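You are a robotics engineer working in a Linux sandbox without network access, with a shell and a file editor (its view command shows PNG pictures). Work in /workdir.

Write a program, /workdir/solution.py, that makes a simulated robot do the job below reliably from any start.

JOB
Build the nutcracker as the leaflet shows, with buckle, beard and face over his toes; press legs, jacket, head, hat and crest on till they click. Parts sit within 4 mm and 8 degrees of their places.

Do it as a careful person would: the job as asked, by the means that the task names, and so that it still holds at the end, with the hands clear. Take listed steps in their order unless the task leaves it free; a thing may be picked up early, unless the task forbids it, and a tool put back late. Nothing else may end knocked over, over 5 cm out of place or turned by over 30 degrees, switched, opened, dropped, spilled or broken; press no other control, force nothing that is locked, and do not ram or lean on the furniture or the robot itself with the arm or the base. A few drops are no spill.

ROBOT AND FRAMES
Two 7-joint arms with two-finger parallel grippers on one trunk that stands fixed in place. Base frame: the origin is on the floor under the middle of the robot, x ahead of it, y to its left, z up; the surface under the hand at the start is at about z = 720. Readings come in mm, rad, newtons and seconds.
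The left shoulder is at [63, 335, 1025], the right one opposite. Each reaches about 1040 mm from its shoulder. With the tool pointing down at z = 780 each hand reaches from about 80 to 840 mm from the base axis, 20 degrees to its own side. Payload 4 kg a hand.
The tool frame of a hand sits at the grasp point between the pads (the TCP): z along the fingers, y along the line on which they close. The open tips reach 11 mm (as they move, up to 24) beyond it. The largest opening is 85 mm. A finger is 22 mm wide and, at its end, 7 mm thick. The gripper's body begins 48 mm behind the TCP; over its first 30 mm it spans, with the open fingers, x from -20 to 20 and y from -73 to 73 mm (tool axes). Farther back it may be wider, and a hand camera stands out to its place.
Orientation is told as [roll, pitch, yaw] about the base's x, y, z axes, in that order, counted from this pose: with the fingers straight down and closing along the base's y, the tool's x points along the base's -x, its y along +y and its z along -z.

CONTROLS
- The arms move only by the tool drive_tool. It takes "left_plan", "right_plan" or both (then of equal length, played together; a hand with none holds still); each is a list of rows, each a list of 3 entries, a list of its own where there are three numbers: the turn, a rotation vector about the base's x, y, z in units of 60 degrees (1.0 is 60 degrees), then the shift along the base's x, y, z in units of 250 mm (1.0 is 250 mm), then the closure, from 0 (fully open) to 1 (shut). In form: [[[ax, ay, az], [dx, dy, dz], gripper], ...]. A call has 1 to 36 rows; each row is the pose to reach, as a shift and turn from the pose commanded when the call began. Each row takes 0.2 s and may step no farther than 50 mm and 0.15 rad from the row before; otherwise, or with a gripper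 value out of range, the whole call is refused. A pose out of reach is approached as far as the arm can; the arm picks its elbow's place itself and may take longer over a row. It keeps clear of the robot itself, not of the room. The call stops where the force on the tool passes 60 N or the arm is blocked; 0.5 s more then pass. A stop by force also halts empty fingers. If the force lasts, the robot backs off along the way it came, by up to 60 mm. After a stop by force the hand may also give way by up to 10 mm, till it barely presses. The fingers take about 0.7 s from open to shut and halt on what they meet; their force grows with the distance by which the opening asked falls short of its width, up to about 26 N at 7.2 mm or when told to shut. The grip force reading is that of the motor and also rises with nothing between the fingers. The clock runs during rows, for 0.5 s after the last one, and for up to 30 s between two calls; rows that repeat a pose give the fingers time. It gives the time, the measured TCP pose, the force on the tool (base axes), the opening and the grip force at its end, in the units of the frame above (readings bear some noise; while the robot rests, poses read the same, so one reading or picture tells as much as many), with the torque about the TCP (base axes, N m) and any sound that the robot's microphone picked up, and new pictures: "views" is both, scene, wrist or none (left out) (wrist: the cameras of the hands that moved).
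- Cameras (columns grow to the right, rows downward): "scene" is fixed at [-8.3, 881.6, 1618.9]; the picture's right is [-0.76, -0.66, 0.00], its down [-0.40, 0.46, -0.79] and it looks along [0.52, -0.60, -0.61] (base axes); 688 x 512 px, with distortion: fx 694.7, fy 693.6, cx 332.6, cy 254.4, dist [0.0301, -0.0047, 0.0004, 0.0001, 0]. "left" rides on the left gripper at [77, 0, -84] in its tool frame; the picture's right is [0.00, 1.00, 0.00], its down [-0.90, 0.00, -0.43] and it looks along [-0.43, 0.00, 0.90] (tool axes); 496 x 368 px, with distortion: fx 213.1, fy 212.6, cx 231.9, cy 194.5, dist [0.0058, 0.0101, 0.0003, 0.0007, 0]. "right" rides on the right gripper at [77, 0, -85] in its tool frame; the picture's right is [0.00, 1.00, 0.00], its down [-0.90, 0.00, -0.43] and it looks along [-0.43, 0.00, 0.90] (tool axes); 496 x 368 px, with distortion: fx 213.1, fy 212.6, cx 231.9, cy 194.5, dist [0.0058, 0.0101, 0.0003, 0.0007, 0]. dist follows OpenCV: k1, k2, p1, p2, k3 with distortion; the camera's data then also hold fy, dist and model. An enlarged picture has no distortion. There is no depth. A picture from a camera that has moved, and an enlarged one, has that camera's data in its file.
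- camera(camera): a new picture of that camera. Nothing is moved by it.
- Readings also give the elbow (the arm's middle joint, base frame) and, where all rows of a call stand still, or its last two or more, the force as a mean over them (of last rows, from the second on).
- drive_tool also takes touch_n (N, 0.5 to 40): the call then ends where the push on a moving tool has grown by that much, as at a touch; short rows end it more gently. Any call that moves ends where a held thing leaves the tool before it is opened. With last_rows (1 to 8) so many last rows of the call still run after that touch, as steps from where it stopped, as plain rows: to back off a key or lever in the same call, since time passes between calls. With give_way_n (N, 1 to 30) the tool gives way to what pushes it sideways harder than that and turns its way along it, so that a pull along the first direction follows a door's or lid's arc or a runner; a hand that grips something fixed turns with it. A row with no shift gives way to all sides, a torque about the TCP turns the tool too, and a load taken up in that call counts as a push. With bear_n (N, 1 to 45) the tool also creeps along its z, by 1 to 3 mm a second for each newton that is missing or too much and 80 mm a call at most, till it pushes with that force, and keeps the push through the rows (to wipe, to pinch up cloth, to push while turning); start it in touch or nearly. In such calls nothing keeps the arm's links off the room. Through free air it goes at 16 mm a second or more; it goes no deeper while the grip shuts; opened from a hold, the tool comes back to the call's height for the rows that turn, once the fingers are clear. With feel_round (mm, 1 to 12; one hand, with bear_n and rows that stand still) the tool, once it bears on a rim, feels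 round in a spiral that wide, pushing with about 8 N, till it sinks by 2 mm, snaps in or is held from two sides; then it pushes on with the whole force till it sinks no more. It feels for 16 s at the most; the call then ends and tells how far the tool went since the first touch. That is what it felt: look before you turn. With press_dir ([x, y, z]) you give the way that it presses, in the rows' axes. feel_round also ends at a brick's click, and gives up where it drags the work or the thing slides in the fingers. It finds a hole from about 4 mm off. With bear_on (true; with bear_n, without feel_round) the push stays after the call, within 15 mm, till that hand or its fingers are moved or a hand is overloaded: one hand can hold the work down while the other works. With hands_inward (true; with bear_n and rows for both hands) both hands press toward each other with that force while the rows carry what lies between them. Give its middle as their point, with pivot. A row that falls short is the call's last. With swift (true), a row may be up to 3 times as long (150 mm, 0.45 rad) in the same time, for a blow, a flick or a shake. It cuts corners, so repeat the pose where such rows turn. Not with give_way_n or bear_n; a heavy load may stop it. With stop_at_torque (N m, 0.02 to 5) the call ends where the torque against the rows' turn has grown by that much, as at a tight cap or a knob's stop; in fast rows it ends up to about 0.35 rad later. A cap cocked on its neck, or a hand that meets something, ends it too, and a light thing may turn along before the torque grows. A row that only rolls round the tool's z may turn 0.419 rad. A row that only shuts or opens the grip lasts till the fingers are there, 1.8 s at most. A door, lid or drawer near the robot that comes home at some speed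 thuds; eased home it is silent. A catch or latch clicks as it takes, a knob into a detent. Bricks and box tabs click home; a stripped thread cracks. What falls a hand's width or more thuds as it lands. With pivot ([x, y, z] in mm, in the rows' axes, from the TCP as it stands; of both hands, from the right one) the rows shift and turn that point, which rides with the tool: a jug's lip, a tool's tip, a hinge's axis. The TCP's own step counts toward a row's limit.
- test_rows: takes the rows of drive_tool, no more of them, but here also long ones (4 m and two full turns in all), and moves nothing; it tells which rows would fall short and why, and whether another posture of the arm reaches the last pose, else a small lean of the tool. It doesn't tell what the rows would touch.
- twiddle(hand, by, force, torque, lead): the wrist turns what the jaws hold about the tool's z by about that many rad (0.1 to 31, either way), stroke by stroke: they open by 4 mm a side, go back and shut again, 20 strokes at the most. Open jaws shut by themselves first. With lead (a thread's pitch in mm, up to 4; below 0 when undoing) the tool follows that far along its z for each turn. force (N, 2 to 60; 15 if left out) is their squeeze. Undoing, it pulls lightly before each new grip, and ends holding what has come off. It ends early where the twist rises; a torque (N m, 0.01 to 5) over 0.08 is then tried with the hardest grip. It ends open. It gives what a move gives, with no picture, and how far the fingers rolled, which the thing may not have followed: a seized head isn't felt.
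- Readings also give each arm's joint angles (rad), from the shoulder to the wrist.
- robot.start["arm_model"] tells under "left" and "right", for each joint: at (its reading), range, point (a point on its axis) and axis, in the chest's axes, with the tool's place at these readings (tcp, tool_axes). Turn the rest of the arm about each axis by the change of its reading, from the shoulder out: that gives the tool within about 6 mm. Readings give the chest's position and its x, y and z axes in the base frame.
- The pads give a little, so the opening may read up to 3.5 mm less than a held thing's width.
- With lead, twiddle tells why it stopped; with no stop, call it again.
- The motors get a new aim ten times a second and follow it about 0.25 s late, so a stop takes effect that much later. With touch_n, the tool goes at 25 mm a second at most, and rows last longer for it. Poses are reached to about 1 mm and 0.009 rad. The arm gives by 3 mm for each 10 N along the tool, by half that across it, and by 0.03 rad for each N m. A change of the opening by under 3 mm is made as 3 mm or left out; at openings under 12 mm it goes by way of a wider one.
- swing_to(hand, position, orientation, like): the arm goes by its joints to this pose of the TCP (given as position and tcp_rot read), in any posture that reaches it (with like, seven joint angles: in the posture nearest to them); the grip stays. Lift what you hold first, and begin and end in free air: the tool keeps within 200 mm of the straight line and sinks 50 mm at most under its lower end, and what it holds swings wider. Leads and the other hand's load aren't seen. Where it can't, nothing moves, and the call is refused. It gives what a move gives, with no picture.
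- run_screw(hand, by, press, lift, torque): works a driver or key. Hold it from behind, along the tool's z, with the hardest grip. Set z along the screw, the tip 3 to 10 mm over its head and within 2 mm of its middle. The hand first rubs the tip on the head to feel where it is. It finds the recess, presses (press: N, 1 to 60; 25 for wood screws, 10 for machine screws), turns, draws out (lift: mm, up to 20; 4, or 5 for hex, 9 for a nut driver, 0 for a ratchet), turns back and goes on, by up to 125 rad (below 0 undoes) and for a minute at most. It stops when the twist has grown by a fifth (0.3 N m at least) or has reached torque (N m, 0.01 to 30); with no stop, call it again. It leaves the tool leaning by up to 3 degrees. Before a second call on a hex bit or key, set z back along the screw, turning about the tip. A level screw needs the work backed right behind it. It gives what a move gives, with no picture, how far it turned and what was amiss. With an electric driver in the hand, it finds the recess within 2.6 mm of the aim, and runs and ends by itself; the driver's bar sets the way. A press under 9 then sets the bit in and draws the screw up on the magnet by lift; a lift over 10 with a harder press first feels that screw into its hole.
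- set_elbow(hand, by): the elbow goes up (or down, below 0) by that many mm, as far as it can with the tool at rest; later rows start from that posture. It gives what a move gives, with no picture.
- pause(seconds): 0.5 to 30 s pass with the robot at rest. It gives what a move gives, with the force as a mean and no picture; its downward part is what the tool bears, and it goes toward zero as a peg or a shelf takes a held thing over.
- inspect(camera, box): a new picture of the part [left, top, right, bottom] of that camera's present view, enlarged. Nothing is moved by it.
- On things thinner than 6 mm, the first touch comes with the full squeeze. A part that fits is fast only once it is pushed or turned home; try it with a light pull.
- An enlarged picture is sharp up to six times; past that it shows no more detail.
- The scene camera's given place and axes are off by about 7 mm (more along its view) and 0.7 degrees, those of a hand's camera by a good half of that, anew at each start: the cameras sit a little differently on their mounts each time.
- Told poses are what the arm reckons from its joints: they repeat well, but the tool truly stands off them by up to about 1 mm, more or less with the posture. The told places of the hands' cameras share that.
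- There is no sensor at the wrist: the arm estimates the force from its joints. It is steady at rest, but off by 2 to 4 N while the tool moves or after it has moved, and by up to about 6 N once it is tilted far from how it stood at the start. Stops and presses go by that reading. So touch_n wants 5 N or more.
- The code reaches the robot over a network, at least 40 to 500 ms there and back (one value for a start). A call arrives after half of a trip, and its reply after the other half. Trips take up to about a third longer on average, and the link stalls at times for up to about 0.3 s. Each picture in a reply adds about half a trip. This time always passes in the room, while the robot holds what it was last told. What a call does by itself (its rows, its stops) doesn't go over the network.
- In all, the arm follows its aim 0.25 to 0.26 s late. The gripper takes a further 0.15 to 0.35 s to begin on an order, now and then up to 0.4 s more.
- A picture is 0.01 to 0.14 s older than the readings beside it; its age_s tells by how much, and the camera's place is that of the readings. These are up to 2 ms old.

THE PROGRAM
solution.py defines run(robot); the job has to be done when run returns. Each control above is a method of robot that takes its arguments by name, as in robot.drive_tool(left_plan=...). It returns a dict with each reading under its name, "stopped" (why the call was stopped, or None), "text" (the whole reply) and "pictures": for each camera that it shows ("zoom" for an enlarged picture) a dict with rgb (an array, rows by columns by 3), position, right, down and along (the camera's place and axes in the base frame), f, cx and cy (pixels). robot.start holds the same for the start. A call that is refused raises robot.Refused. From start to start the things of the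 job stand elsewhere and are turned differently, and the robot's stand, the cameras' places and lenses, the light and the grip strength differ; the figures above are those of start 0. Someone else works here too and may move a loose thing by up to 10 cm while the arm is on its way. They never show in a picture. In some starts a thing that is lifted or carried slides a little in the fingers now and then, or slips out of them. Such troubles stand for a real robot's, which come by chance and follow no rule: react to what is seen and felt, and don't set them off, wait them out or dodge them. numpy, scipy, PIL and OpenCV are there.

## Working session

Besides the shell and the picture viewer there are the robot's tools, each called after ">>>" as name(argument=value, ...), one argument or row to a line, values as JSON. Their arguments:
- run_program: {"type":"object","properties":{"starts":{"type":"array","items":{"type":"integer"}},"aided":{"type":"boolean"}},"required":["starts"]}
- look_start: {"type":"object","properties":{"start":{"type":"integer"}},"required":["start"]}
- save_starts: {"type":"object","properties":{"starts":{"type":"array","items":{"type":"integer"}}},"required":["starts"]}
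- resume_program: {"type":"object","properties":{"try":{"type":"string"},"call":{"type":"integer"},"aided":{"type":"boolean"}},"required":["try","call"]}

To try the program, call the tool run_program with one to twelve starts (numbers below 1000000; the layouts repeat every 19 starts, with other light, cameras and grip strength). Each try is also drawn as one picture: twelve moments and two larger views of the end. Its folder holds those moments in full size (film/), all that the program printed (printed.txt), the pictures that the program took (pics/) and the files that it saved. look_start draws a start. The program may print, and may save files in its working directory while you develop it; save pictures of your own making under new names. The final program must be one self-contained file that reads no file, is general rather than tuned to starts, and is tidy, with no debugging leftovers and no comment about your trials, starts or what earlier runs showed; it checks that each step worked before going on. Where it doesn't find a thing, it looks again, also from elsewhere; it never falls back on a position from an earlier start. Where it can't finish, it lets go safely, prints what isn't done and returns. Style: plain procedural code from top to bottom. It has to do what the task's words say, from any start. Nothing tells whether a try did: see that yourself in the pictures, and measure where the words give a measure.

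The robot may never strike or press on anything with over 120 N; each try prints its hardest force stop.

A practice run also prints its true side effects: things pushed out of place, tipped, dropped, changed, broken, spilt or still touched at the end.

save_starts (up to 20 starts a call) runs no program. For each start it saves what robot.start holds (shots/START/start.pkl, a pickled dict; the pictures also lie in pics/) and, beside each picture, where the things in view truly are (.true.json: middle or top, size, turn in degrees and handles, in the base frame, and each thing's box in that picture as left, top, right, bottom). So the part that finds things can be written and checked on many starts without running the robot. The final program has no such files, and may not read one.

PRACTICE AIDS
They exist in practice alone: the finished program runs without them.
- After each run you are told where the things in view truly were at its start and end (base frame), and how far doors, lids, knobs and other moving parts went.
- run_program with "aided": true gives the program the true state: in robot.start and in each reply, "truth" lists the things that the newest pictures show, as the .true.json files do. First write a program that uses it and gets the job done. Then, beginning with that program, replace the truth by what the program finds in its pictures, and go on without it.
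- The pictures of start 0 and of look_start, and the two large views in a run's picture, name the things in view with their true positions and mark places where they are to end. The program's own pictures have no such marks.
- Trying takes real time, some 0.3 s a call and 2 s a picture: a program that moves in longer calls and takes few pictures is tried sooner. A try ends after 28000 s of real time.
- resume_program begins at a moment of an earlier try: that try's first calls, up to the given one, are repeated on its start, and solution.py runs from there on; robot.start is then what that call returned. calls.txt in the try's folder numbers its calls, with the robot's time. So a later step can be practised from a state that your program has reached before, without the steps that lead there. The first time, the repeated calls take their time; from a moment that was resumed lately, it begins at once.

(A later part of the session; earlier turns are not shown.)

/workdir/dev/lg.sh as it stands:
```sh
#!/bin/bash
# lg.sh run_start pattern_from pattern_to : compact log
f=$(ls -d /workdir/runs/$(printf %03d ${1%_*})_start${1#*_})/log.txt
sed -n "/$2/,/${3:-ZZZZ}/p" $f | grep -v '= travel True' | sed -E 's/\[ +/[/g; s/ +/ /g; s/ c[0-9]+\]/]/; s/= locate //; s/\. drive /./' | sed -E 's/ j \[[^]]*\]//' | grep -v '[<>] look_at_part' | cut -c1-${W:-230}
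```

```bash
cd /workdir; W=170 dev/lg.sh 30_6 'fit_part staff' | grep -v 'holds_steady\|look_at_load' | head -40; W=170 dev/lg.sh 30_9 'fit_part belt' | head
```

```text
[359 t637] > fit_part staff
[359 t637] = plan staff left w8.8 lean0 tilt 76 at [627.3 533.8 794. ] goal 8 end [686. 89.6 728.1][0. 0. -126.4]
[359 t637] > take staff
[361 t637] .l 8 [591.5 585.8 810. ] F [-1.6 -0.3 1.5] gap 23.2 
[362 t663] f140 p124 board q0.82 e0.91 c0.59 n3 [685.9 466.6 720.1][0.2 -0.2 -100.3] ERR [0.7 -0.2 -0.2] yaw -0 tilt 0/0
[363 t663] f141 p125 staff q0.90 e0.87 c0.93 n3 [640.5 512.9 724.9][0.2 1.8 134.4] ERR [0.8 -0.9 0.4] yaw 0 tilt 2/0
[364 t663] .l 16 {'touch_n': 10} [627. 533.1 793.7] F [-2.3 -1.2 3.9] gap 23.2 
[365 t669] f142 p126 staff q0.87 e0.83 c0.95 n3 [640.7 512.8 724.3][-0. 1.6 130. ] ERR [1.1 -1.3 -0.2] yaw -0 tilt 2/0
[366 t669] .l 1 [626.9 533.2 793.9] F [-2.6 -1.5 4. ] gap 8.7 
[367 t671] .l 6 [627.3 533.4 821.7] F [-2.2 -1.8 4.2] gap 8.7 
[367 t673] = plan staff left w8.7 lean0 tilt 76 at [673.4 72.6 797. ] goal 8 end [686. 89.6 728.1][0. 0. -126.4]
[367 t673] > put_on left staff
[367 t673] > park right
[369 t673] .r 12 [429.3 -599.9 1000. ] F [-1. 0.4 1.6] gap 33.1 
[369 t678] = travel False left
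[369 t678] = plan staff left w8.7 lean0 tilt 76 at [673.4 72.6 797. ] goal 8 end [686. 89.6 728.1][0. 0. -126.4]
[369 t678] > put_on left staff
[369 t678] = travel False left
[369 t678] = plan staff left w8.7 lean0 tilt 76 at [673.4 72.6 797. ] goal 8 end [686. 89.6 728.1][0. 0. -126.4]
[369 t678] > put_on left staff
[369 t678] = travel False left
[369 t678] = plan None
[369 t678] = plan staff left w8.7 lean0 tilt 76 at [673.4 72.6 797. ] goal 8 end [686. 89.6 728.1][0. 0. -126.4]
[369 t678] > put_on left staff
[369 t678] = travel False left
[369 t678] = plan staff left w8.7 lean0 tilt 76 at [673.4 72.6 797. ] goal 8 end [686. 89.6 728.1][0. 0. -126.4]
[369 t678] > put_on left staff
[369 t678] = travel False left
[369 t678] = plan staff left w8.7 lean0 tilt 76 at [673.4 72.6 797. ] goal 8 end [686. 89.6 728.1][0. 0. -126.4]
[369 t678] > put_on left staff
[369 t678] = travel False left
[369 t678] = plan None
[369 t678] = plan staff left w8.7 lean0 tilt 76 at [673.4 72.6 797. ] goal 8 end [686. 89.6 728.1][0. 0. -126.4]
[369 t678] > put_on left staff
[369 t678] = travel False left
[369 t678] = plan staff left w8.7 lean0 tilt 76 at [673.4 72.6 797. ] goal 8 end [686. 89.6 728.1][0. 0. -126.4]
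[369 t678] > put_on left staff
[369 t678] = travel False left
[369 t678] = plan staff left w8.7 lean0 tilt 76 at [673.4 72.6 797. ] goal 8 end [686. 89.6 728.1][0. 0. -126.4]
[369 t678] > put_on left staff
[149 t280] > fit_part belt
[149 t280] = plan None
[149 t280] = plan None
Stopped: no grip takes the belt to its place. Not done: belt, jacket, arm 1, arm 2, head, hat, crest, staff.
[149 t280] > park left
[151 t280] .l 3 [430.4 600. 999.8] F [1.9 -0.5 0.3] gap 38.7 
[151 t300] > park right
[153 t300] .r 12 [429.9 -600.2 1000.6] F [-0.6 -0.5 -2.2] gap 32.0 
```

```bash
cd /workdir && wc -l src/*.py && ls dev && cat src/e_plan.py
```

```text
  199 src/a_shapes.py
  233 src/b_vision.py
  355 src/c_arm.py
  399 src/d_look.py
  208 src/e_plan.py
  349 src/f_steps.py
 1743 total
base.py
dims.py
ed.py
errs.py
fit1.py
fit2.pkl
fit2.py
flow_all.sh
geo.py
hk.sh
lay.py
leaflets.json
lg.sh
pk.py
qs.py
replay.py
resume_hook.py
sheet.py
t.py
t_board.py
t_fall.py
t_flow.py
t_foot.py
t_hand.py
t_jit.py
t_leads.py
t_leaflet.py
t_plan.py
t_state.py
truth.py
wrap.py


# ---------------------------------------------------------------- planning grips

def grip_lines(point, widest, headings=(0,), dislike=0.0, slant=0, lean=0):
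    """Ways to close the fingers about a point of a part; heading 0 closes along its y.

    A slant tips the closing line toward the part's axis. So does a lean, but the part then rights itself in the grip.
    """
    return [Bag(pose=turn('z', heading * bool(slant)) @ shift(point) @ turn('z', heading * (not slant)) @ turn('x', slant)
                @ DOWN, widest=widest, dislike=dislike, lean=lean, skew=11 if slant % 90 else 3.5) for heading in headings]


def round_from(least):
    """Headings at least so many degrees off the part's front and back."""
    return [heading for heading in range(0, 360, 15) if least <= heading % 180 <= 180 - least]


SQUARE = (0, 90, 180, 270)
GRIP_LINES = {
    'leg': grip_lines((0, 0, 58), 27),
    'skirt': grip_lines((0, 0, 41), 19, SQUARE) + grip_lines((0, 0, 14), 59, round_from(0), 0.8),
    'belt': grip_lines((0, 0, 8), 53, round_from(30)),
    'jacket': (grip_lines((0, 0, 48), 57, round_from(60)) + grip_lines((0, 0, 54), 68, (0, 180), 0.5)
               + grip_lines((0, 0, 74), 15, SQUARE, 0.8) + grip_lines((0, -25, 29), 59, range(0, 360, 30), 1, 90)
               + grip_lines((0, 25, 29), 59, range(0, 360, 30), 1, -90)),
    'arm': (sum((grip_lines((9.5, 0, -1), 23, (0, 180), abs(lean) / 5, lean=lean) for lean in (0, -8, 8, -12, 12, -16, 16, -20, 20)), [])
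            + grip_lines((7.7, 0, -20), 21.5, (0, 180), 1) + grip_lines((7.7, 0, -38), 21.5, round_from(0), 2)),
    'head': grip_lines((0, 0, 30), 49, round_from(30)),
    'hat': grip_lines((0, 0, 30), 57),
    'crest': (grip_lines((0, 0, 18), 20) + grip_lines((0, 0, 14), 29, dislike=1.5, slant=90)
              + sum((grip_lines((0, 0, 14), 33, dislike=2.5, slant=slant) for slant in (-60, -40, -20, 20, 40, 60)), [])),
    'staff': (grip_lines((0, 0, 100), 10) + grip_lines((0, 0, 70), 10, dislike=0.2)
              + grip_lines((0, 0, 161), 19, dislike=1.5)),
}
TILTS = [0] + [side * tilt for tilt in (5, 12, 25, 38, 50, 63, 76, 90, 102, 115, 130) for side in (1, -1)]
PAD_SPOTS = [(0, 16, 0), (0, 10, 0.25), (0, 7, 0.5), (0, 5, 0.8), (6, 5, 1.1), (-6, 5, 1.1), (0, 3, 1.8)]     # aside, deep, dislike
FITS_EVERY = {'leg': 15, 'hat': 15, 'crest': 15, 'staff': 15, 'skirt': 180}       # degrees


def opening_for(width):
    return np.minimum(width + (9 if JOB.cramped else 14), 85)


def pinch(points):
    """What the pads would meet, from points about the finger tips: its width, its middle, and by how far the two
    touches miss each other. None if a small error in placing the pads would change the width."""
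    edge = np.maximum(np.abs(points[:, 0]) - 11, np.abs(points[:, 2] + 19) - 19)
    if not (edge < -2).any() or np.ptp(points[edge < 2, 1]) - np.ptp(points[edge < -2, 1]) > 3:
        return None
    points = points[edge < 0]
    low, high = points[:, 1].min(), points[:, 1].max()
    one, other = points[points[:, 1] < low + 0.4, ::2], points[points[:, 1] > high - 0.4, ::2]
    return Bag(width=high - low, middle=(high + low) / 2, skew=cKDTree(one).query(other)[0].min())


def blindness(kind, eye):
    """How badly a camera at this point of the part's frame can tell the part's pose."""
    model = MODELS[kind]
    points, normals = [values[::1 + len(values) // 200] for values in (model.skin, model.normal)]
    points = points[np.sum(unit(eye - points) * normals, 1) > 0.3]
    heights = points[~hidden(model.solids, points, eye), 2]
    return 2 * ramp(np.ptp(heights) / np.ptp(model.skin[:, 2]), 0.6, 0.3) + 0.5 * faceless(kind, eye)


def grips_of(kind):
    """All grips of a part: tool poses in the part's frame, with widths and dislikes."""
    if kind not in JOB.grips:
        firm = build(firm_pieces(kind), 1.2)
        points, rows = np.float32(np.vstack([firm.skin, firm.edge[firm.sharp]])), []
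        for line, tilt, (aside, deep, shallow) in product(GRIP_LINES[kind], TILTS, PAD_SPOTS):
            tips = turn('y', tilt) @ shift(aside, 0, deep)
            met = pinch(apply(inverse(line.pose @ tips), points))
            if met and met.width < line.widest and met.skew < line.skew and (deep == 10 or not line.lean):
                pose = line.pose @ turn('x', -line.lean) @ tips @ shift(0, met.middle, -tip(met.width))
                if box_distance(pose[None], hand_boxes(met.width)[2:], points[::3])[0] > 1:
                    blind = blindness(kind, apply(pose, HANDS['left'].mount[:3, 3]))
                    rows.append((pose, met.width, line.dislike + shallow + blind, line.lean))
        JOB.grips[kind] = Bag(**dict(zip(('pose', 'width', 'dislike', 'lean'), map(np.array, zip(*rows)))))
    return JOB.grips[kind]


def roll_of(pose):
    """How far a lying part is rolled about its own axis."""
    return np.degrees(np.arctan2(pose[2, 1], -pose[2, 0]))


def turned_copies(name, pose):
    """The poses in which the part would do as well; a round one that lies gets its y axis level."""
    step = FITS_EVERY.get(kind_of(name), 360)
    first = -roll_of(pose) if step < 90 and pose[2, 2] < 0.7 else 0
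    return [pose @ turn('z', first + yaw) for yaw in range(0, 360, step)]


def table_top():
    """The part of the table that is known to be there: all that lies between the things on it."""
    feet = np.vstack([apply(pose, model_of(name).corners)[:, :2] for name, pose in JOB.poses.items()])
    return Delaunay(feet[ConvexHull(feet).vertices])


def free_spots(name, cloud):
    """A few roomy places on the table, among the things that stood there."""
    spots = np.mgrid[570:780:25, -500:550:25, :1].reshape(3, -1).T + JOB.table * UP
    for side in ((30, 0), (-30, 0), (0, 30), (0, -30)):
        spots = spots[JOB.top.find_simplex(spots[:, :2] + side) >= 0]
    room = cloud.tree.query(spots + 20 * UP)[0]
    worth = np.minimum(room, 120) - norm(spots - JOB.poses[name][:3, 3]) / 12 - np.abs(spots[:, 0] - 650) / 10
    chosen = []
    for i in np.argsort(-worth):
        if room[i] > 62 and len(chosen) < 5 and all(norm(spots[i] - other) > 80 for other in chosen):
            chosen.append(spots[i])
    return chosen


def halts(name, cloud, resting):
    """Poses in which the part could be put down on the way, to be taken anew."""
    kind = kind_of(name)
    rests = [] if kind in ('arm', 'staff') else [np.eye(4)]
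    if kind == 'arm' and resting[2, 2] < 0.7:
        rests += [shift(0, 0, 6.2) @ turn('y', 180), lying(kind, 0)[0], lying(kind, 180)[0]]
    elif resting[2, 2] < 0.7:
        rests += lying(kind, roll_of(turned_copies(name, resting)[0]))[:1]
    return [shift(spot) @ turn('z', yaw) @ rest for spot in free_spots(name, cloud) for rest in rests
            for yaw in range(0, 360, 15)]


def tightness(hand, pose, width, cloud):
    """How cramped it is to take or leave a part at this tool pose; endless where the hand doesn't fit."""
    least = -2 if JOB.cramped else 1
    room = clearance(hand, np.array([pose, shift(25 * UP) @ pose]), width, cloud).min()
    if room > least:
        backed = np.array([pose @ shift(0, 0, -far) for far in (0, 30, 60)])
        room = min(room, clearance(hand, backed, opening_for(width), cloud).min())
    return 1.5 * (max(12 - room, 0) / 11) ** 2 + max(1 - room, 0) if room > least else np.inf


def plan(name, goals, holder=None):
    """The first move of the easiest chain of at most three that takes the part to one of the goals.

    A move takes the part with one hand and leaves it at a goal or on a free spot of the table. With a holder, the
    first move goes on with the grip that this hand has.
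    """
    grips, cloud, hands = grips_of(kind_of(name)), obstacles(name), list(HANDS.values())
    count = len(grips.pose)
    poses, widths = np.vstack([grips.pose] * 2), np.tile(grips.width, 2)
    dislikes, owners = np.tile(grips.dislike, 2) + 4, np.repeat([0, 1], count)
    starts = turned_copies(name, JOB.poses[name])
    if holder:
        poses, widths = np.vstack([poses, inverse(holder.hold)[None]]), np.r_[widths, holder.width]
        dislikes, owners, starts = np.r_[dislikes, np.inf], np.r_[owners, hands.index(holder)], []
    stations, cost, checked = [], np.zeros((0, len(poses))), np.zeros((0, len(poses)), bool)
    boxes = np.array([hand_boxes(gap) for gap in np.r_[widths, opening_for(widths)]])
    for with_halts in (False, True):
        added = halts(name, cloud, JOB.poses[name]) if with_halts else goals + starts
        rows = np.zeros((len(added), len(poses)))
        for row, station in zip(rows, added):
            tools = station @ poses
            row[(above_table(np.vstack([tools] * 2), boxes).reshape(2, -1) < (-2 if holder else 1.3)).any(0)] = np.inf
            for i, hand in enumerate(hands):
                wanted = (owners == i) & (row == 0)
                row[wanted] = effort(hand, tools[wanted]) + 0.1 * with_halts
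                if not with_halts and len(starts) and any(station is start for start in starts):
                    row[wanted] += 0.25 * ramp(np.sum(tools[wanted, :3, :3] * tool(hand)[:3, :3], (1, 2)), 3, 2.8)
        stations += added
        cost, checked = np.vstack([cost, rows]), np.vstack([checked, np.isinf(rows)])
        while chain := cheapest_chain(cost, dislikes, len(goals), len(starts), 3 if with_halts else 1):
            unchecked = [(station, grip, rivals) for station, grip, rivals in chain if not checked[station, grip]]
            if not unchecked:
                grip, end = chain[0][1], chain[0 if holder else 1][0]
                return Bag(hand=hands[owners[grip]], width=widths[grip], lean=grips.lean[grip % count],
                           start=stations[chain[0][0]], grip=poses[grip], end=stations[end],
                           goal=end if end < len(goals) else None)
            for station, grip, rivals in unchecked:
                order = np.argsort(np.where(checked[station], np.inf, cost[station] + rivals))
                for other in {grip, *order[:25 if with_halts else 8]}:
                    if not checked[station, other]:
                        cost[station, other] += tightness(hands[owners[other]], stations[station] @ poses[other],
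                                                          widths[other], cloud)
                        checked[station, other] = True
    return None


def cheapest_chain(cost, dislikes, goals, starts, moves):
    """The (station, grip, cost of each grip otherwise) at each taking and leaving along the cheapest chain.

    Rows of cost are stations: goals, starts, then halts. Columns are grips; with no starts the last is in hand.
    """
    to_go = np.r_[np.zeros(goals), np.full(len(cost) - goals, np.inf)]
    stages = []
    for _ in range(moves):
        leaving = cost + to_go[:, None]
        carrying = leaving.min(0)
        taking = cost + (carrying + dislikes)
        stages.append((leaving.argmin(0), taking.argmin(1), carrying + dislikes))
        best = taking.min(1)
        to_go = np.r_[np.zeros(goals), np.full(starts, np.inf), best[goals + starts:]]
    if np.isinf(best[goals:goals + starts].min() if starts else carrying[-1]):
        return []
    chain, station = [], goals + best[goals:goals + starts].argmin() if starts else None
    for leave, take, onward in stages[::-1]:
        grip, so_far = len(dislikes) - 1, np.full(len(dislikes), np.inf)
        if station is not None:
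            grip, so_far = take[station], cost[station] + dislikes
            chain.append((station, grip, onward))
        station = leave[grip]
        chain.append((station, grip, so_far))
        if station < goals:
            return chain
```

```bash
cd /workdir && cat src/f_steps.py
```

```text
# ---------------------------------------------------------------- the steps of the leaflet

LEG_PLACES = [shift(14.5, 0, 24), shift(-14.5, 0, 24)]
ARM_PLACES = [shift(32.8, 0, 189), shift(-32.8, 0, 189) @ turn('z', 180)]
STEPS = {       # part: its places on the plinth, what carries it, how far it slides on, whether it clicks
    'leg 1': (LEG_PLACES, ['plinth'], 13, True),
    'leg 2': (LEG_PLACES, ['plinth'], 13, True),
    'skirt': ([shift(0, 0, 92)], ['leg 1', 'leg 2'], 11, False),
    'belt': ([shift(0, 0, 120)], ['skirt'], 23, False),
    'jacket': ([shift(0, 0, 131)], ['skirt', 'belt'], 12, True),
    'arm 1': (ARM_PLACES, ['jacket'], 12.5, False),
    'arm 2': (ARM_PLACES, ['jacket'], 12.5, False),
    'head': ([shift(0, 0, 197)], ['jacket'], 11, True),
    'hat': ([shift(0, 0, 239)], ['head'], 11, True),
    'crest': ([shift(0, 0, 279)], ['hat'], 9, True),
    'staff': ([shift(-47, -28, 6.5)], ['plinth'], 17.5, False),
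}


def backed_off(hand, pose, rise=0):
    """The two poses by which the open hand comes to this one or leaves it, the farther first."""
    away = unit(rise * UP - pose[:3, 2])
    return within_reach(hand, shift(65 * away) @ pose), shift(28 * away) @ pose


def draw_back(hand):
    """Takes the open hand away from a part: back along its fingers, or upward where that leaves more room."""
    now, cloud = tool(hand), obstacles()
    ways = [backed_off(hand, now, rise) for rise in (0, 0.5, 1.5, 10)]
    ways = [np.array([*between(now, near, step=7), *between(near, far, step=19), far]) for far, near in ways]
    drive(hand, max(ways, key=lambda poses: clearance(hand, poses[:6], hand.opening, cloud).clip(max=6).sum().round()))


def let_go(hand, rest):
    """Opens the fingers, leaving the part at this pose."""
    JOB.poses[hand.load], hand.load = rest, None
    fingers(hand, opening_for(hand.width))
    draw_back(hand)


def find_again(hand, name, left_at):
    """Waits for a part to come to rest, then looks where it had been, and all over if it isn't there."""
    JOB.fallen.add(name)
    JOB.reply = JOB.robot.pause(seconds=2)
    if apart(left_at, JOB.poses[name])[0] > 150 or not look_at_part(hand, name, True):
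        JOB.poses[name] = shift(*left_at[:2, 3], JOB.table)
        search_for(name)


def lose(hand):
    name, hand.load = hand.load, None
    print(f'The {name} slipped out of the {hand.name} hand.')
    fingers(hand, 85)
    find_again(hand, name, tool(hand) @ hand.hold)


def take(name, move):
    """Grips the part and lifts it. Returns early, to have the move planned anew, where things aren't as planned."""
    hand, model = move.hand, model_of(name)
    middle = shift(model.middle * UP)
    grip, planned = move.grip, move.start
    grasp, JOB.poses[name] = planned @ grip, planned
    hand.opening = opening_for(move.width)
    if faceless(name, apply(grip, hand.mount[:3, 3])) and stand_to_see(hand, name, planned, [(0, -1, 1.2)]):
        if not look_at_part(hand, name, True):
            return search_for(name)
    far, near = backed_off(hand, grasp)
    if not travel(hand, far, then=[near, grasp, shift(28 * UP) @ grasp]):
        return JOB.shunned.append((hand, grasp))
    if not look_at_part(hand, name, True):
        return search_for(name)
    moved, swung = apart(JOB.poses[name] @ middle, planned @ middle)
    grasp = JOB.poses[name] @ grip
    if moved > 8 or swung > 8 or np.isinf(tightness(hand, grasp, move.width, obstacles(name)) + effort(hand, grasp)):
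        return
    seen, near = JOB.poses[name], backed_off(hand, grasp)[1]
    if (drive(hand, [*between(tool(hand), near, step=5), *between(near, grasp, step=4), grasp], touch_n=10)
            and look_at_part(hand, name, False) and apart(JOB.poses[name] @ middle, seen @ middle)[0] < 3):
        settle(hand, JOB.poses[name] @ grip)
        if move.width - 7 < fingers(hand, 0) < move.width + 4:
            return lift(hand, name, grip, move.lean)
        fingers(hand, opening_for(move.width))
    JOB.shunned.append((hand, grasp))
    drive(hand, [*between(tool(hand), near, step=10), *between(near, far), far])


def lift(hand, name, grip, lean):
    hand.load, hand.width = name, float(reading(hand, 'finger_gap'))
    hand.hold = inverse(tool(hand)) @ JOB.poses[name]
    hand.hold[1, 3] = inverse(grip)[1, 3] + (hand.hold[1, :3] - inverse(grip)[1, :3]) @ -grip[:3, 3]
    slide(hand, shift(28 * UP) @ tool(hand), step=6)
    if not look_at_load(hand, lean) and not still_held(hand):
        lose(hand)


def holds_steady(hand):
    """Measures the held part anew. Tells whether it sits about as before; puts it aside if it can't be made out."""
    before = hand.hold
    if look_at_load(hand):
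        return max(apart(hand.hold, before)) < 4
    start_over(hand)
    return False


def lower(hand, rest):
    """Lowers the held part till it touches, and leaves it there."""
    slide(hand, shift(-1.5 * UP) @ rest @ inverse(hand.hold), step=3, touch_n=7)
    if still_held(hand):
        let_go(hand, rest)


def put_aside(hand):
    """Lays the held part on a free spot, turned as it is or, the staff, flat. Tells whether the hand is rid of it."""
    held, model = tool(hand) @ hand.hold, model_of(hand.load)
    if hand.load == 'staff' and held[2, 2] > 0.7:
        held = min(held @ turn('y', 90), held @ turn('y', -90), key=lambda pose: (pose @ inverse(hand.hold))[2, 2])
    underneath = np.r_[apply(held, model.middle)[:2], apply(held, model.corners)[:, 2].min()]
    cloud = obstacles(hand.load)
    for yaw, spot in product((0, 45, -45, 90, -90, 135, -135, 180), free_spots(hand.load, cloud)):
        rest = shift(spot) @ turn('z', yaw) @ shift(-underneath) @ held
        pose = rest @ inverse(hand.hold)
        if (hand.load and effort(hand, pose) + tightness(hand, shift(20 * UP) @ pose, hand.width, cloud) < 9
                and travel(hand, shift(40 * UP) @ pose, then=[pose])):
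            lower(hand, rest)
    return hand.load is None


def start_over(hand):
    """Puts the held part aside and finds it there, so that it can be taken anew. Tells whether it did."""
    name = hand.load
    if not still_held(hand) or not put_aside(hand):
        return False
    left_at = JOB.poses[name]
    under = shift(*apply(left_at, model_of(name).middle * UP)[:2], JOB.table)
    JOB.poses[name] = under @ max(resting_poses(name), key=lambda pose: np.sum(pose[:3, :3] * left_at[:3, :3] * [1, 1, 9]))
    find_again(hand, name, left_at)
    return True


def set_down(hand, rest):
    """Puts the held part down on the table, to be taken anew."""
    pose = rest @ inverse(hand.hold)
    if not travel(hand, shift(25 * UP) @ pose, then=[pose]):
        JOB.shunned.append((hand, pose))
    elif holds_steady(hand):
        slide(hand, shift(10 * UP) @ rest @ inverse(hand.hold))
        lower(hand, rest)


def lookout(hand, hover, carriers):
    """A pose near the hover from which the camera sees the top of the carriers well."""
    points = np.vstack([apply(JOB.poses[name], model_of(name).skin[::10]) for name in carriers])
    target = hover @ hand.hold
    points = points[np.argsort(norm(points - target[:3, 3]))[:80]]
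    aside = unit(hover[:3, 0] * [1, 1, 0] + 1e-3 * hover[:3, 2])
    poses = [within_reach(hand, shift(up * UP - across * aside) @ hover @ shift(0, 0, -back))
             for up in (18, 40, 65, 90) for across in (0, 35, 70) for back in (0, 50)]
    rooms = clearance(hand, np.array(poses), hand.width, obstacles(hand.load), True)
    costs = []
    for pose, room in zip(poses, rooms):
        hand.lens.pose = pose @ hand.mount
        eye = hand.lens.pose[:3, 3]
        others = [name for name in JOB.poses if name != hand.load]
        covered = hidden(blockers(hand, pose, points.mean(0), 30, others), points, eye) | ~in_picture(hand.lens, points)
        steep = unit(eye - points.mean(0))[2]
        costs.append(3 * covered.mean() + norm(eye - points.mean(0)) / 250 - steep + apart(pose, hover)[0] / 400
                     + 10 * (room < 12 and pose is not poses[0]) + 10 * (not in_reach(posture(hand, pose))))
    return poses[np.argmin(costs)]


def measure_figure(hand, place, carriers):
    """Measures the figure, then the parts that carry this place. Gives the place's pose, or None if they have gone."""
    plinth, whole = JOB.poses['plinth'], with_riders('plinth', JOB.placed)
    part = merged([(model_of(name), JOB.placed.get(name, np.eye(4))) for name in carriers])
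    view = snap(hand, apply(plinth, part.corners), 25, without=['plinth', *JOB.placed])
    guesses = [plinth @ turn('z', yaw) for yaw in (0, -3, 3, -6, 6)]
    fit = locate(whole, view, guesses, (9, 9, 0), 1.5, (4, 4, 0.7, 0.15, 0.15, 2), keep=3)
    if fit.quality < LIKELY:
        return None
    set_pose('plinth', fit.pose)
    view.blockers = blockers(hand, tool(hand), apply(fit.pose, part.middle), 40, carriers)
    return refine(part, fit.pose, view, np.eye(3), np.array([0.7, 0.7, 0.4, 0.3, 0.3, 1]), 1.2) @ place


def press(hand, force, rows, **options):
    drive(hand, rows, bear_n=force, press_dir=[0, 0, -1], **options)


def find_tip(hand, top):
    """Rests the staff on the plinth beside its hole, to learn just where its tip is under the fingers."""
    slide(hand, tool(hand) @ shift(0, 8, 0))
    slide(hand, shift(-32 * UP) @ tool(hand), step=2.5, touch_n=7)
    held = tool(hand) @ hand.hold
    foot = look_at_tip(hand, np.r_[held[:2, 3], top])
    lean = np.cross(held[:3, 2], unit(apply(held, 80 * UP) - foot))
    hand.hold = inverse(tool(hand)) @ frame(spin(lean) @ held[:3, :3], foot)
    slide(hand, shift(5 * UP) @ tool(hand))


def put_on(hand, name, place):
    """Slides the held part onto its place, presses it home and lets go. Gives 'on', 'blocked' or None."""
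    _, carriers, depth, clicks = STEPS[name]
    seat = JOB.poses['plinth'] @ place @ inverse(hand.hold)
    rise = shift((depth + (20 if name == 'staff' else 7)) * UP)
    if not travel(hand, lookout(hand, rise @ seat, carriers), then=[rise @ seat, seat]):
        return JOB.shunned.append((hand, seat))
    if not holds_steady(hand):
        return None
    target = measure_figure(hand, place, carriers)
    if target is None:
        JOB.shunned.append((hand, seat))
        return search_for('plinth')
    seat = target @ inverse(hand.hold)
    if not travel(hand, rise @ seat, then=[seat]):
        return JOB.shunned.append((hand, seat))
    if not holds_steady(hand):
        return None
    if name == 'staff':
        find_tip(hand, target[2, 3] + depth)
    seat = target @ inverse(hand.hold)
    mouth = apply(hand.hold, np.array([-13.3, 0, -12]) if kind_of(name) == 'arm' else np.zeros(3))
    settle(hand, shift((depth + 4) * UP) @ seat, mouth)

    def to_go():
        return tool(hand)[2, 3] - seat[2, 3]

    JOB.clicked = False
    slide(hand, shift(-(to_go() + 1) * UP) @ tool(hand), step=2.5, touch_n=8)
    if name == 'staff' and to_go() > depth - 3:
        press(hand, 9, [tool(hand)] * 2, feel_round=4)
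    if to_go() > 2:
        start = tool(hand)
        wiggle = [shift(1.5 * np.cos(a), 1.5 * np.sin(a), 0) @ about(apply(start, mouth), turn('z', 4 * np.sin(a / 2))) @ start
                  for a in np.arange(1, 13) * np.pi / 3]
        press(hand, 9, wiggle + [start] * 2)
    if not still_held(hand):
        return None
    if to_go() > min(depth - 4, 8) and not JOB.clicked:
        slide(hand, rise @ seat, step=6)
        return 'blocked'
    for force in (22, 32) if clicks else ():
        if not JOB.clicked and to_go() > -4:
            press(hand, force, [tool(hand)] * 8)
    let_go(hand, target)
    return 'on'


def push_down(name, force):
    """Presses on the top of a part with shut fingers."""
    spot = apply(JOB.poses[name], np.array([-8 * (kind_of(name) == 'arm'), 0, model_of(name).corners[:, 2].max()]))
    poses = np.array([shift(spot) @ turn('z', heading) @ turn('y', -tilt) @ turn('z', roll) @ DOWN @ shift(0, 0, -tip(0))
                      for heading, tilt in [(0, 0), *product((-45, 0, 45), (10, 20))] for roll in range(0, 360, 15)])
    cloud = obstacles(name)
    options = [(cost, hand, pose) for hand in HANDS.values() for cost, pose in zip(
        effort(hand, poses) + 30 * (1 + poses[:, 2, 2]) + 9 * ramp(clearance(hand, poses, 0, cloud), 6, 2), poses)]
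    for cost, hand, pose in sorted(options, key=lambda option: option[0])[:6]:
        if cost < 9:
            fingers(hand, 0)
            if travel(hand, shift(15 * UP) @ pose, then=[pose]):
                slide(hand, shift(-3 * UP) @ pose, step=3, touch_n=6)
                press(hand, force, [tool(hand)] * 8)
                slide(hand, within_reach(hand, shift(35 * UP) @ pose), step=10)
                fingers(hand, 85)
                return hand


def make_sure(hand, name, place):
    """Looks at a part that has been let go, and presses on it till it is home. Tells whether it is."""
    clicks, wanted = STEPS[name][3], JOB.poses['plinth'] @ place
    for force in (25, 35, 45, 0) if clicks else (10, 15, 0):
        seen = look_at_place(hand, name, wanted)
        JOB.poses[name] = seen.pose if seen else wanted
        if not seen or not force or name in ('belt', 'staff') or (JOB.clicked if clicks else seen.high < 1.8):
            break
        hand = push_down(name, force) or hand
    right = bool(seen) and seen.right
    if clicks and JOB.clicked != right:
        print(f'The {name} has clicked on but seems out of place.' if JOB.clicked else f'The {name} gave no click.')
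    return right or (clicks and JOB.clicked)


def fit_part(name):
    """Takes the part to its place, by as many moves and tries as that needs."""
    places = [place for place in STEPS[name][0] if all(apart(place, taken)[0] > 1 for taken in JOB.placed.values())]
    options = [(place, copy) for place in places for copy in turned_copies(name, place)]
    JOB.shunned, JOB.cramped, blocks = [], False, 0
    for _ in range(24):
        hand = next((hand for hand in HANDS.values() if hand.load), None)
        if hand and not still_held(hand):
            lose(hand)
            continue
        move = plan(name, [JOB.poses['plinth'] @ copy for _, copy in options], hand)
        if move is None:
            if JOB.cramped and not JOB.shunned and not (hand and start_over(hand)):
                raise GiveUp(f'no grip takes the {name} to its place')
            JOB.shunned, JOB.cramped = [], True
        elif hand is None:
            take(name, move)
        elif move.goal is None:
            set_down(hand, move.end)
        else:
            place, copy = options[move.goal]
            outcome = put_on(hand, name, copy)
            place = place @ turn('y', HANG * (kind_of(name) == 'arm'))
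            blocks += outcome == 'blocked'
            if outcome == 'blocked' and name == 'skirt':
                hand.hold = hand.hold @ turn('z', 90)       # its two holes can't be seen from above
            if outcome == 'blocked' and blocks % 3 == 0:
                start_over(hand)
            if outcome == 'on' and make_sure(hand, name, place):
                JOB.placed[name] = place
                JOB.poses[name] = JOB.poses['plinth'] @ place
                return
    raise GiveUp(f'the {name} would not go on')


def get_bearings():
    survey(['leaflet', 'board', 'plinth'])
    JOB.table = np.mean([calibrate(hand) for hand in list(HANDS.values())[::-1]])
    survey(['leaflet', 'board', *LOOSE])
    JOB.top = table_top()


def look_over():
    """The parts that a last look doesn't find in their places; the crest stands for all that is under it."""
    hand = min(HANDS.values(), key=lambda hand: norm(reading(hand, 'position') - JOB.poses['plinth'][:3, 3]))
    seen = {name: look_at_place(hand, name, JOB.poses[name]) for name in ('crest', 'arm 1', 'arm 2')}
    return [name for name in seen if not (seen[name] and seen[name].right)]


def run(robot):
    begin(robot)
    try:
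        get_bearings()
        for name in STEPS:
            fit_part(name)
        amiss = look_over()
        print(f'All parts are on, but these seem out of place: {", ".join(amiss)}.' if amiss else 'The nutcracker is built.')
    except (GiveUp, robot.Refused) as reason:
        print(f'Stopped: {reason}. Not done: {", ".join(name for name in STEPS if name not in JOB.placed) or "the last look"}.')
    for hand in sorted(HANDS.values(), key=lambda hand: hand.load is None):
        try:
            if hand.load and still_held(hand) and not put_aside(hand):
                print(f'There is no safe place to leave the {hand.load}.')
            park(hand)
        except (GiveUp, robot.Refused) as reason:
            print(f'Stopped: {reason}.')
```

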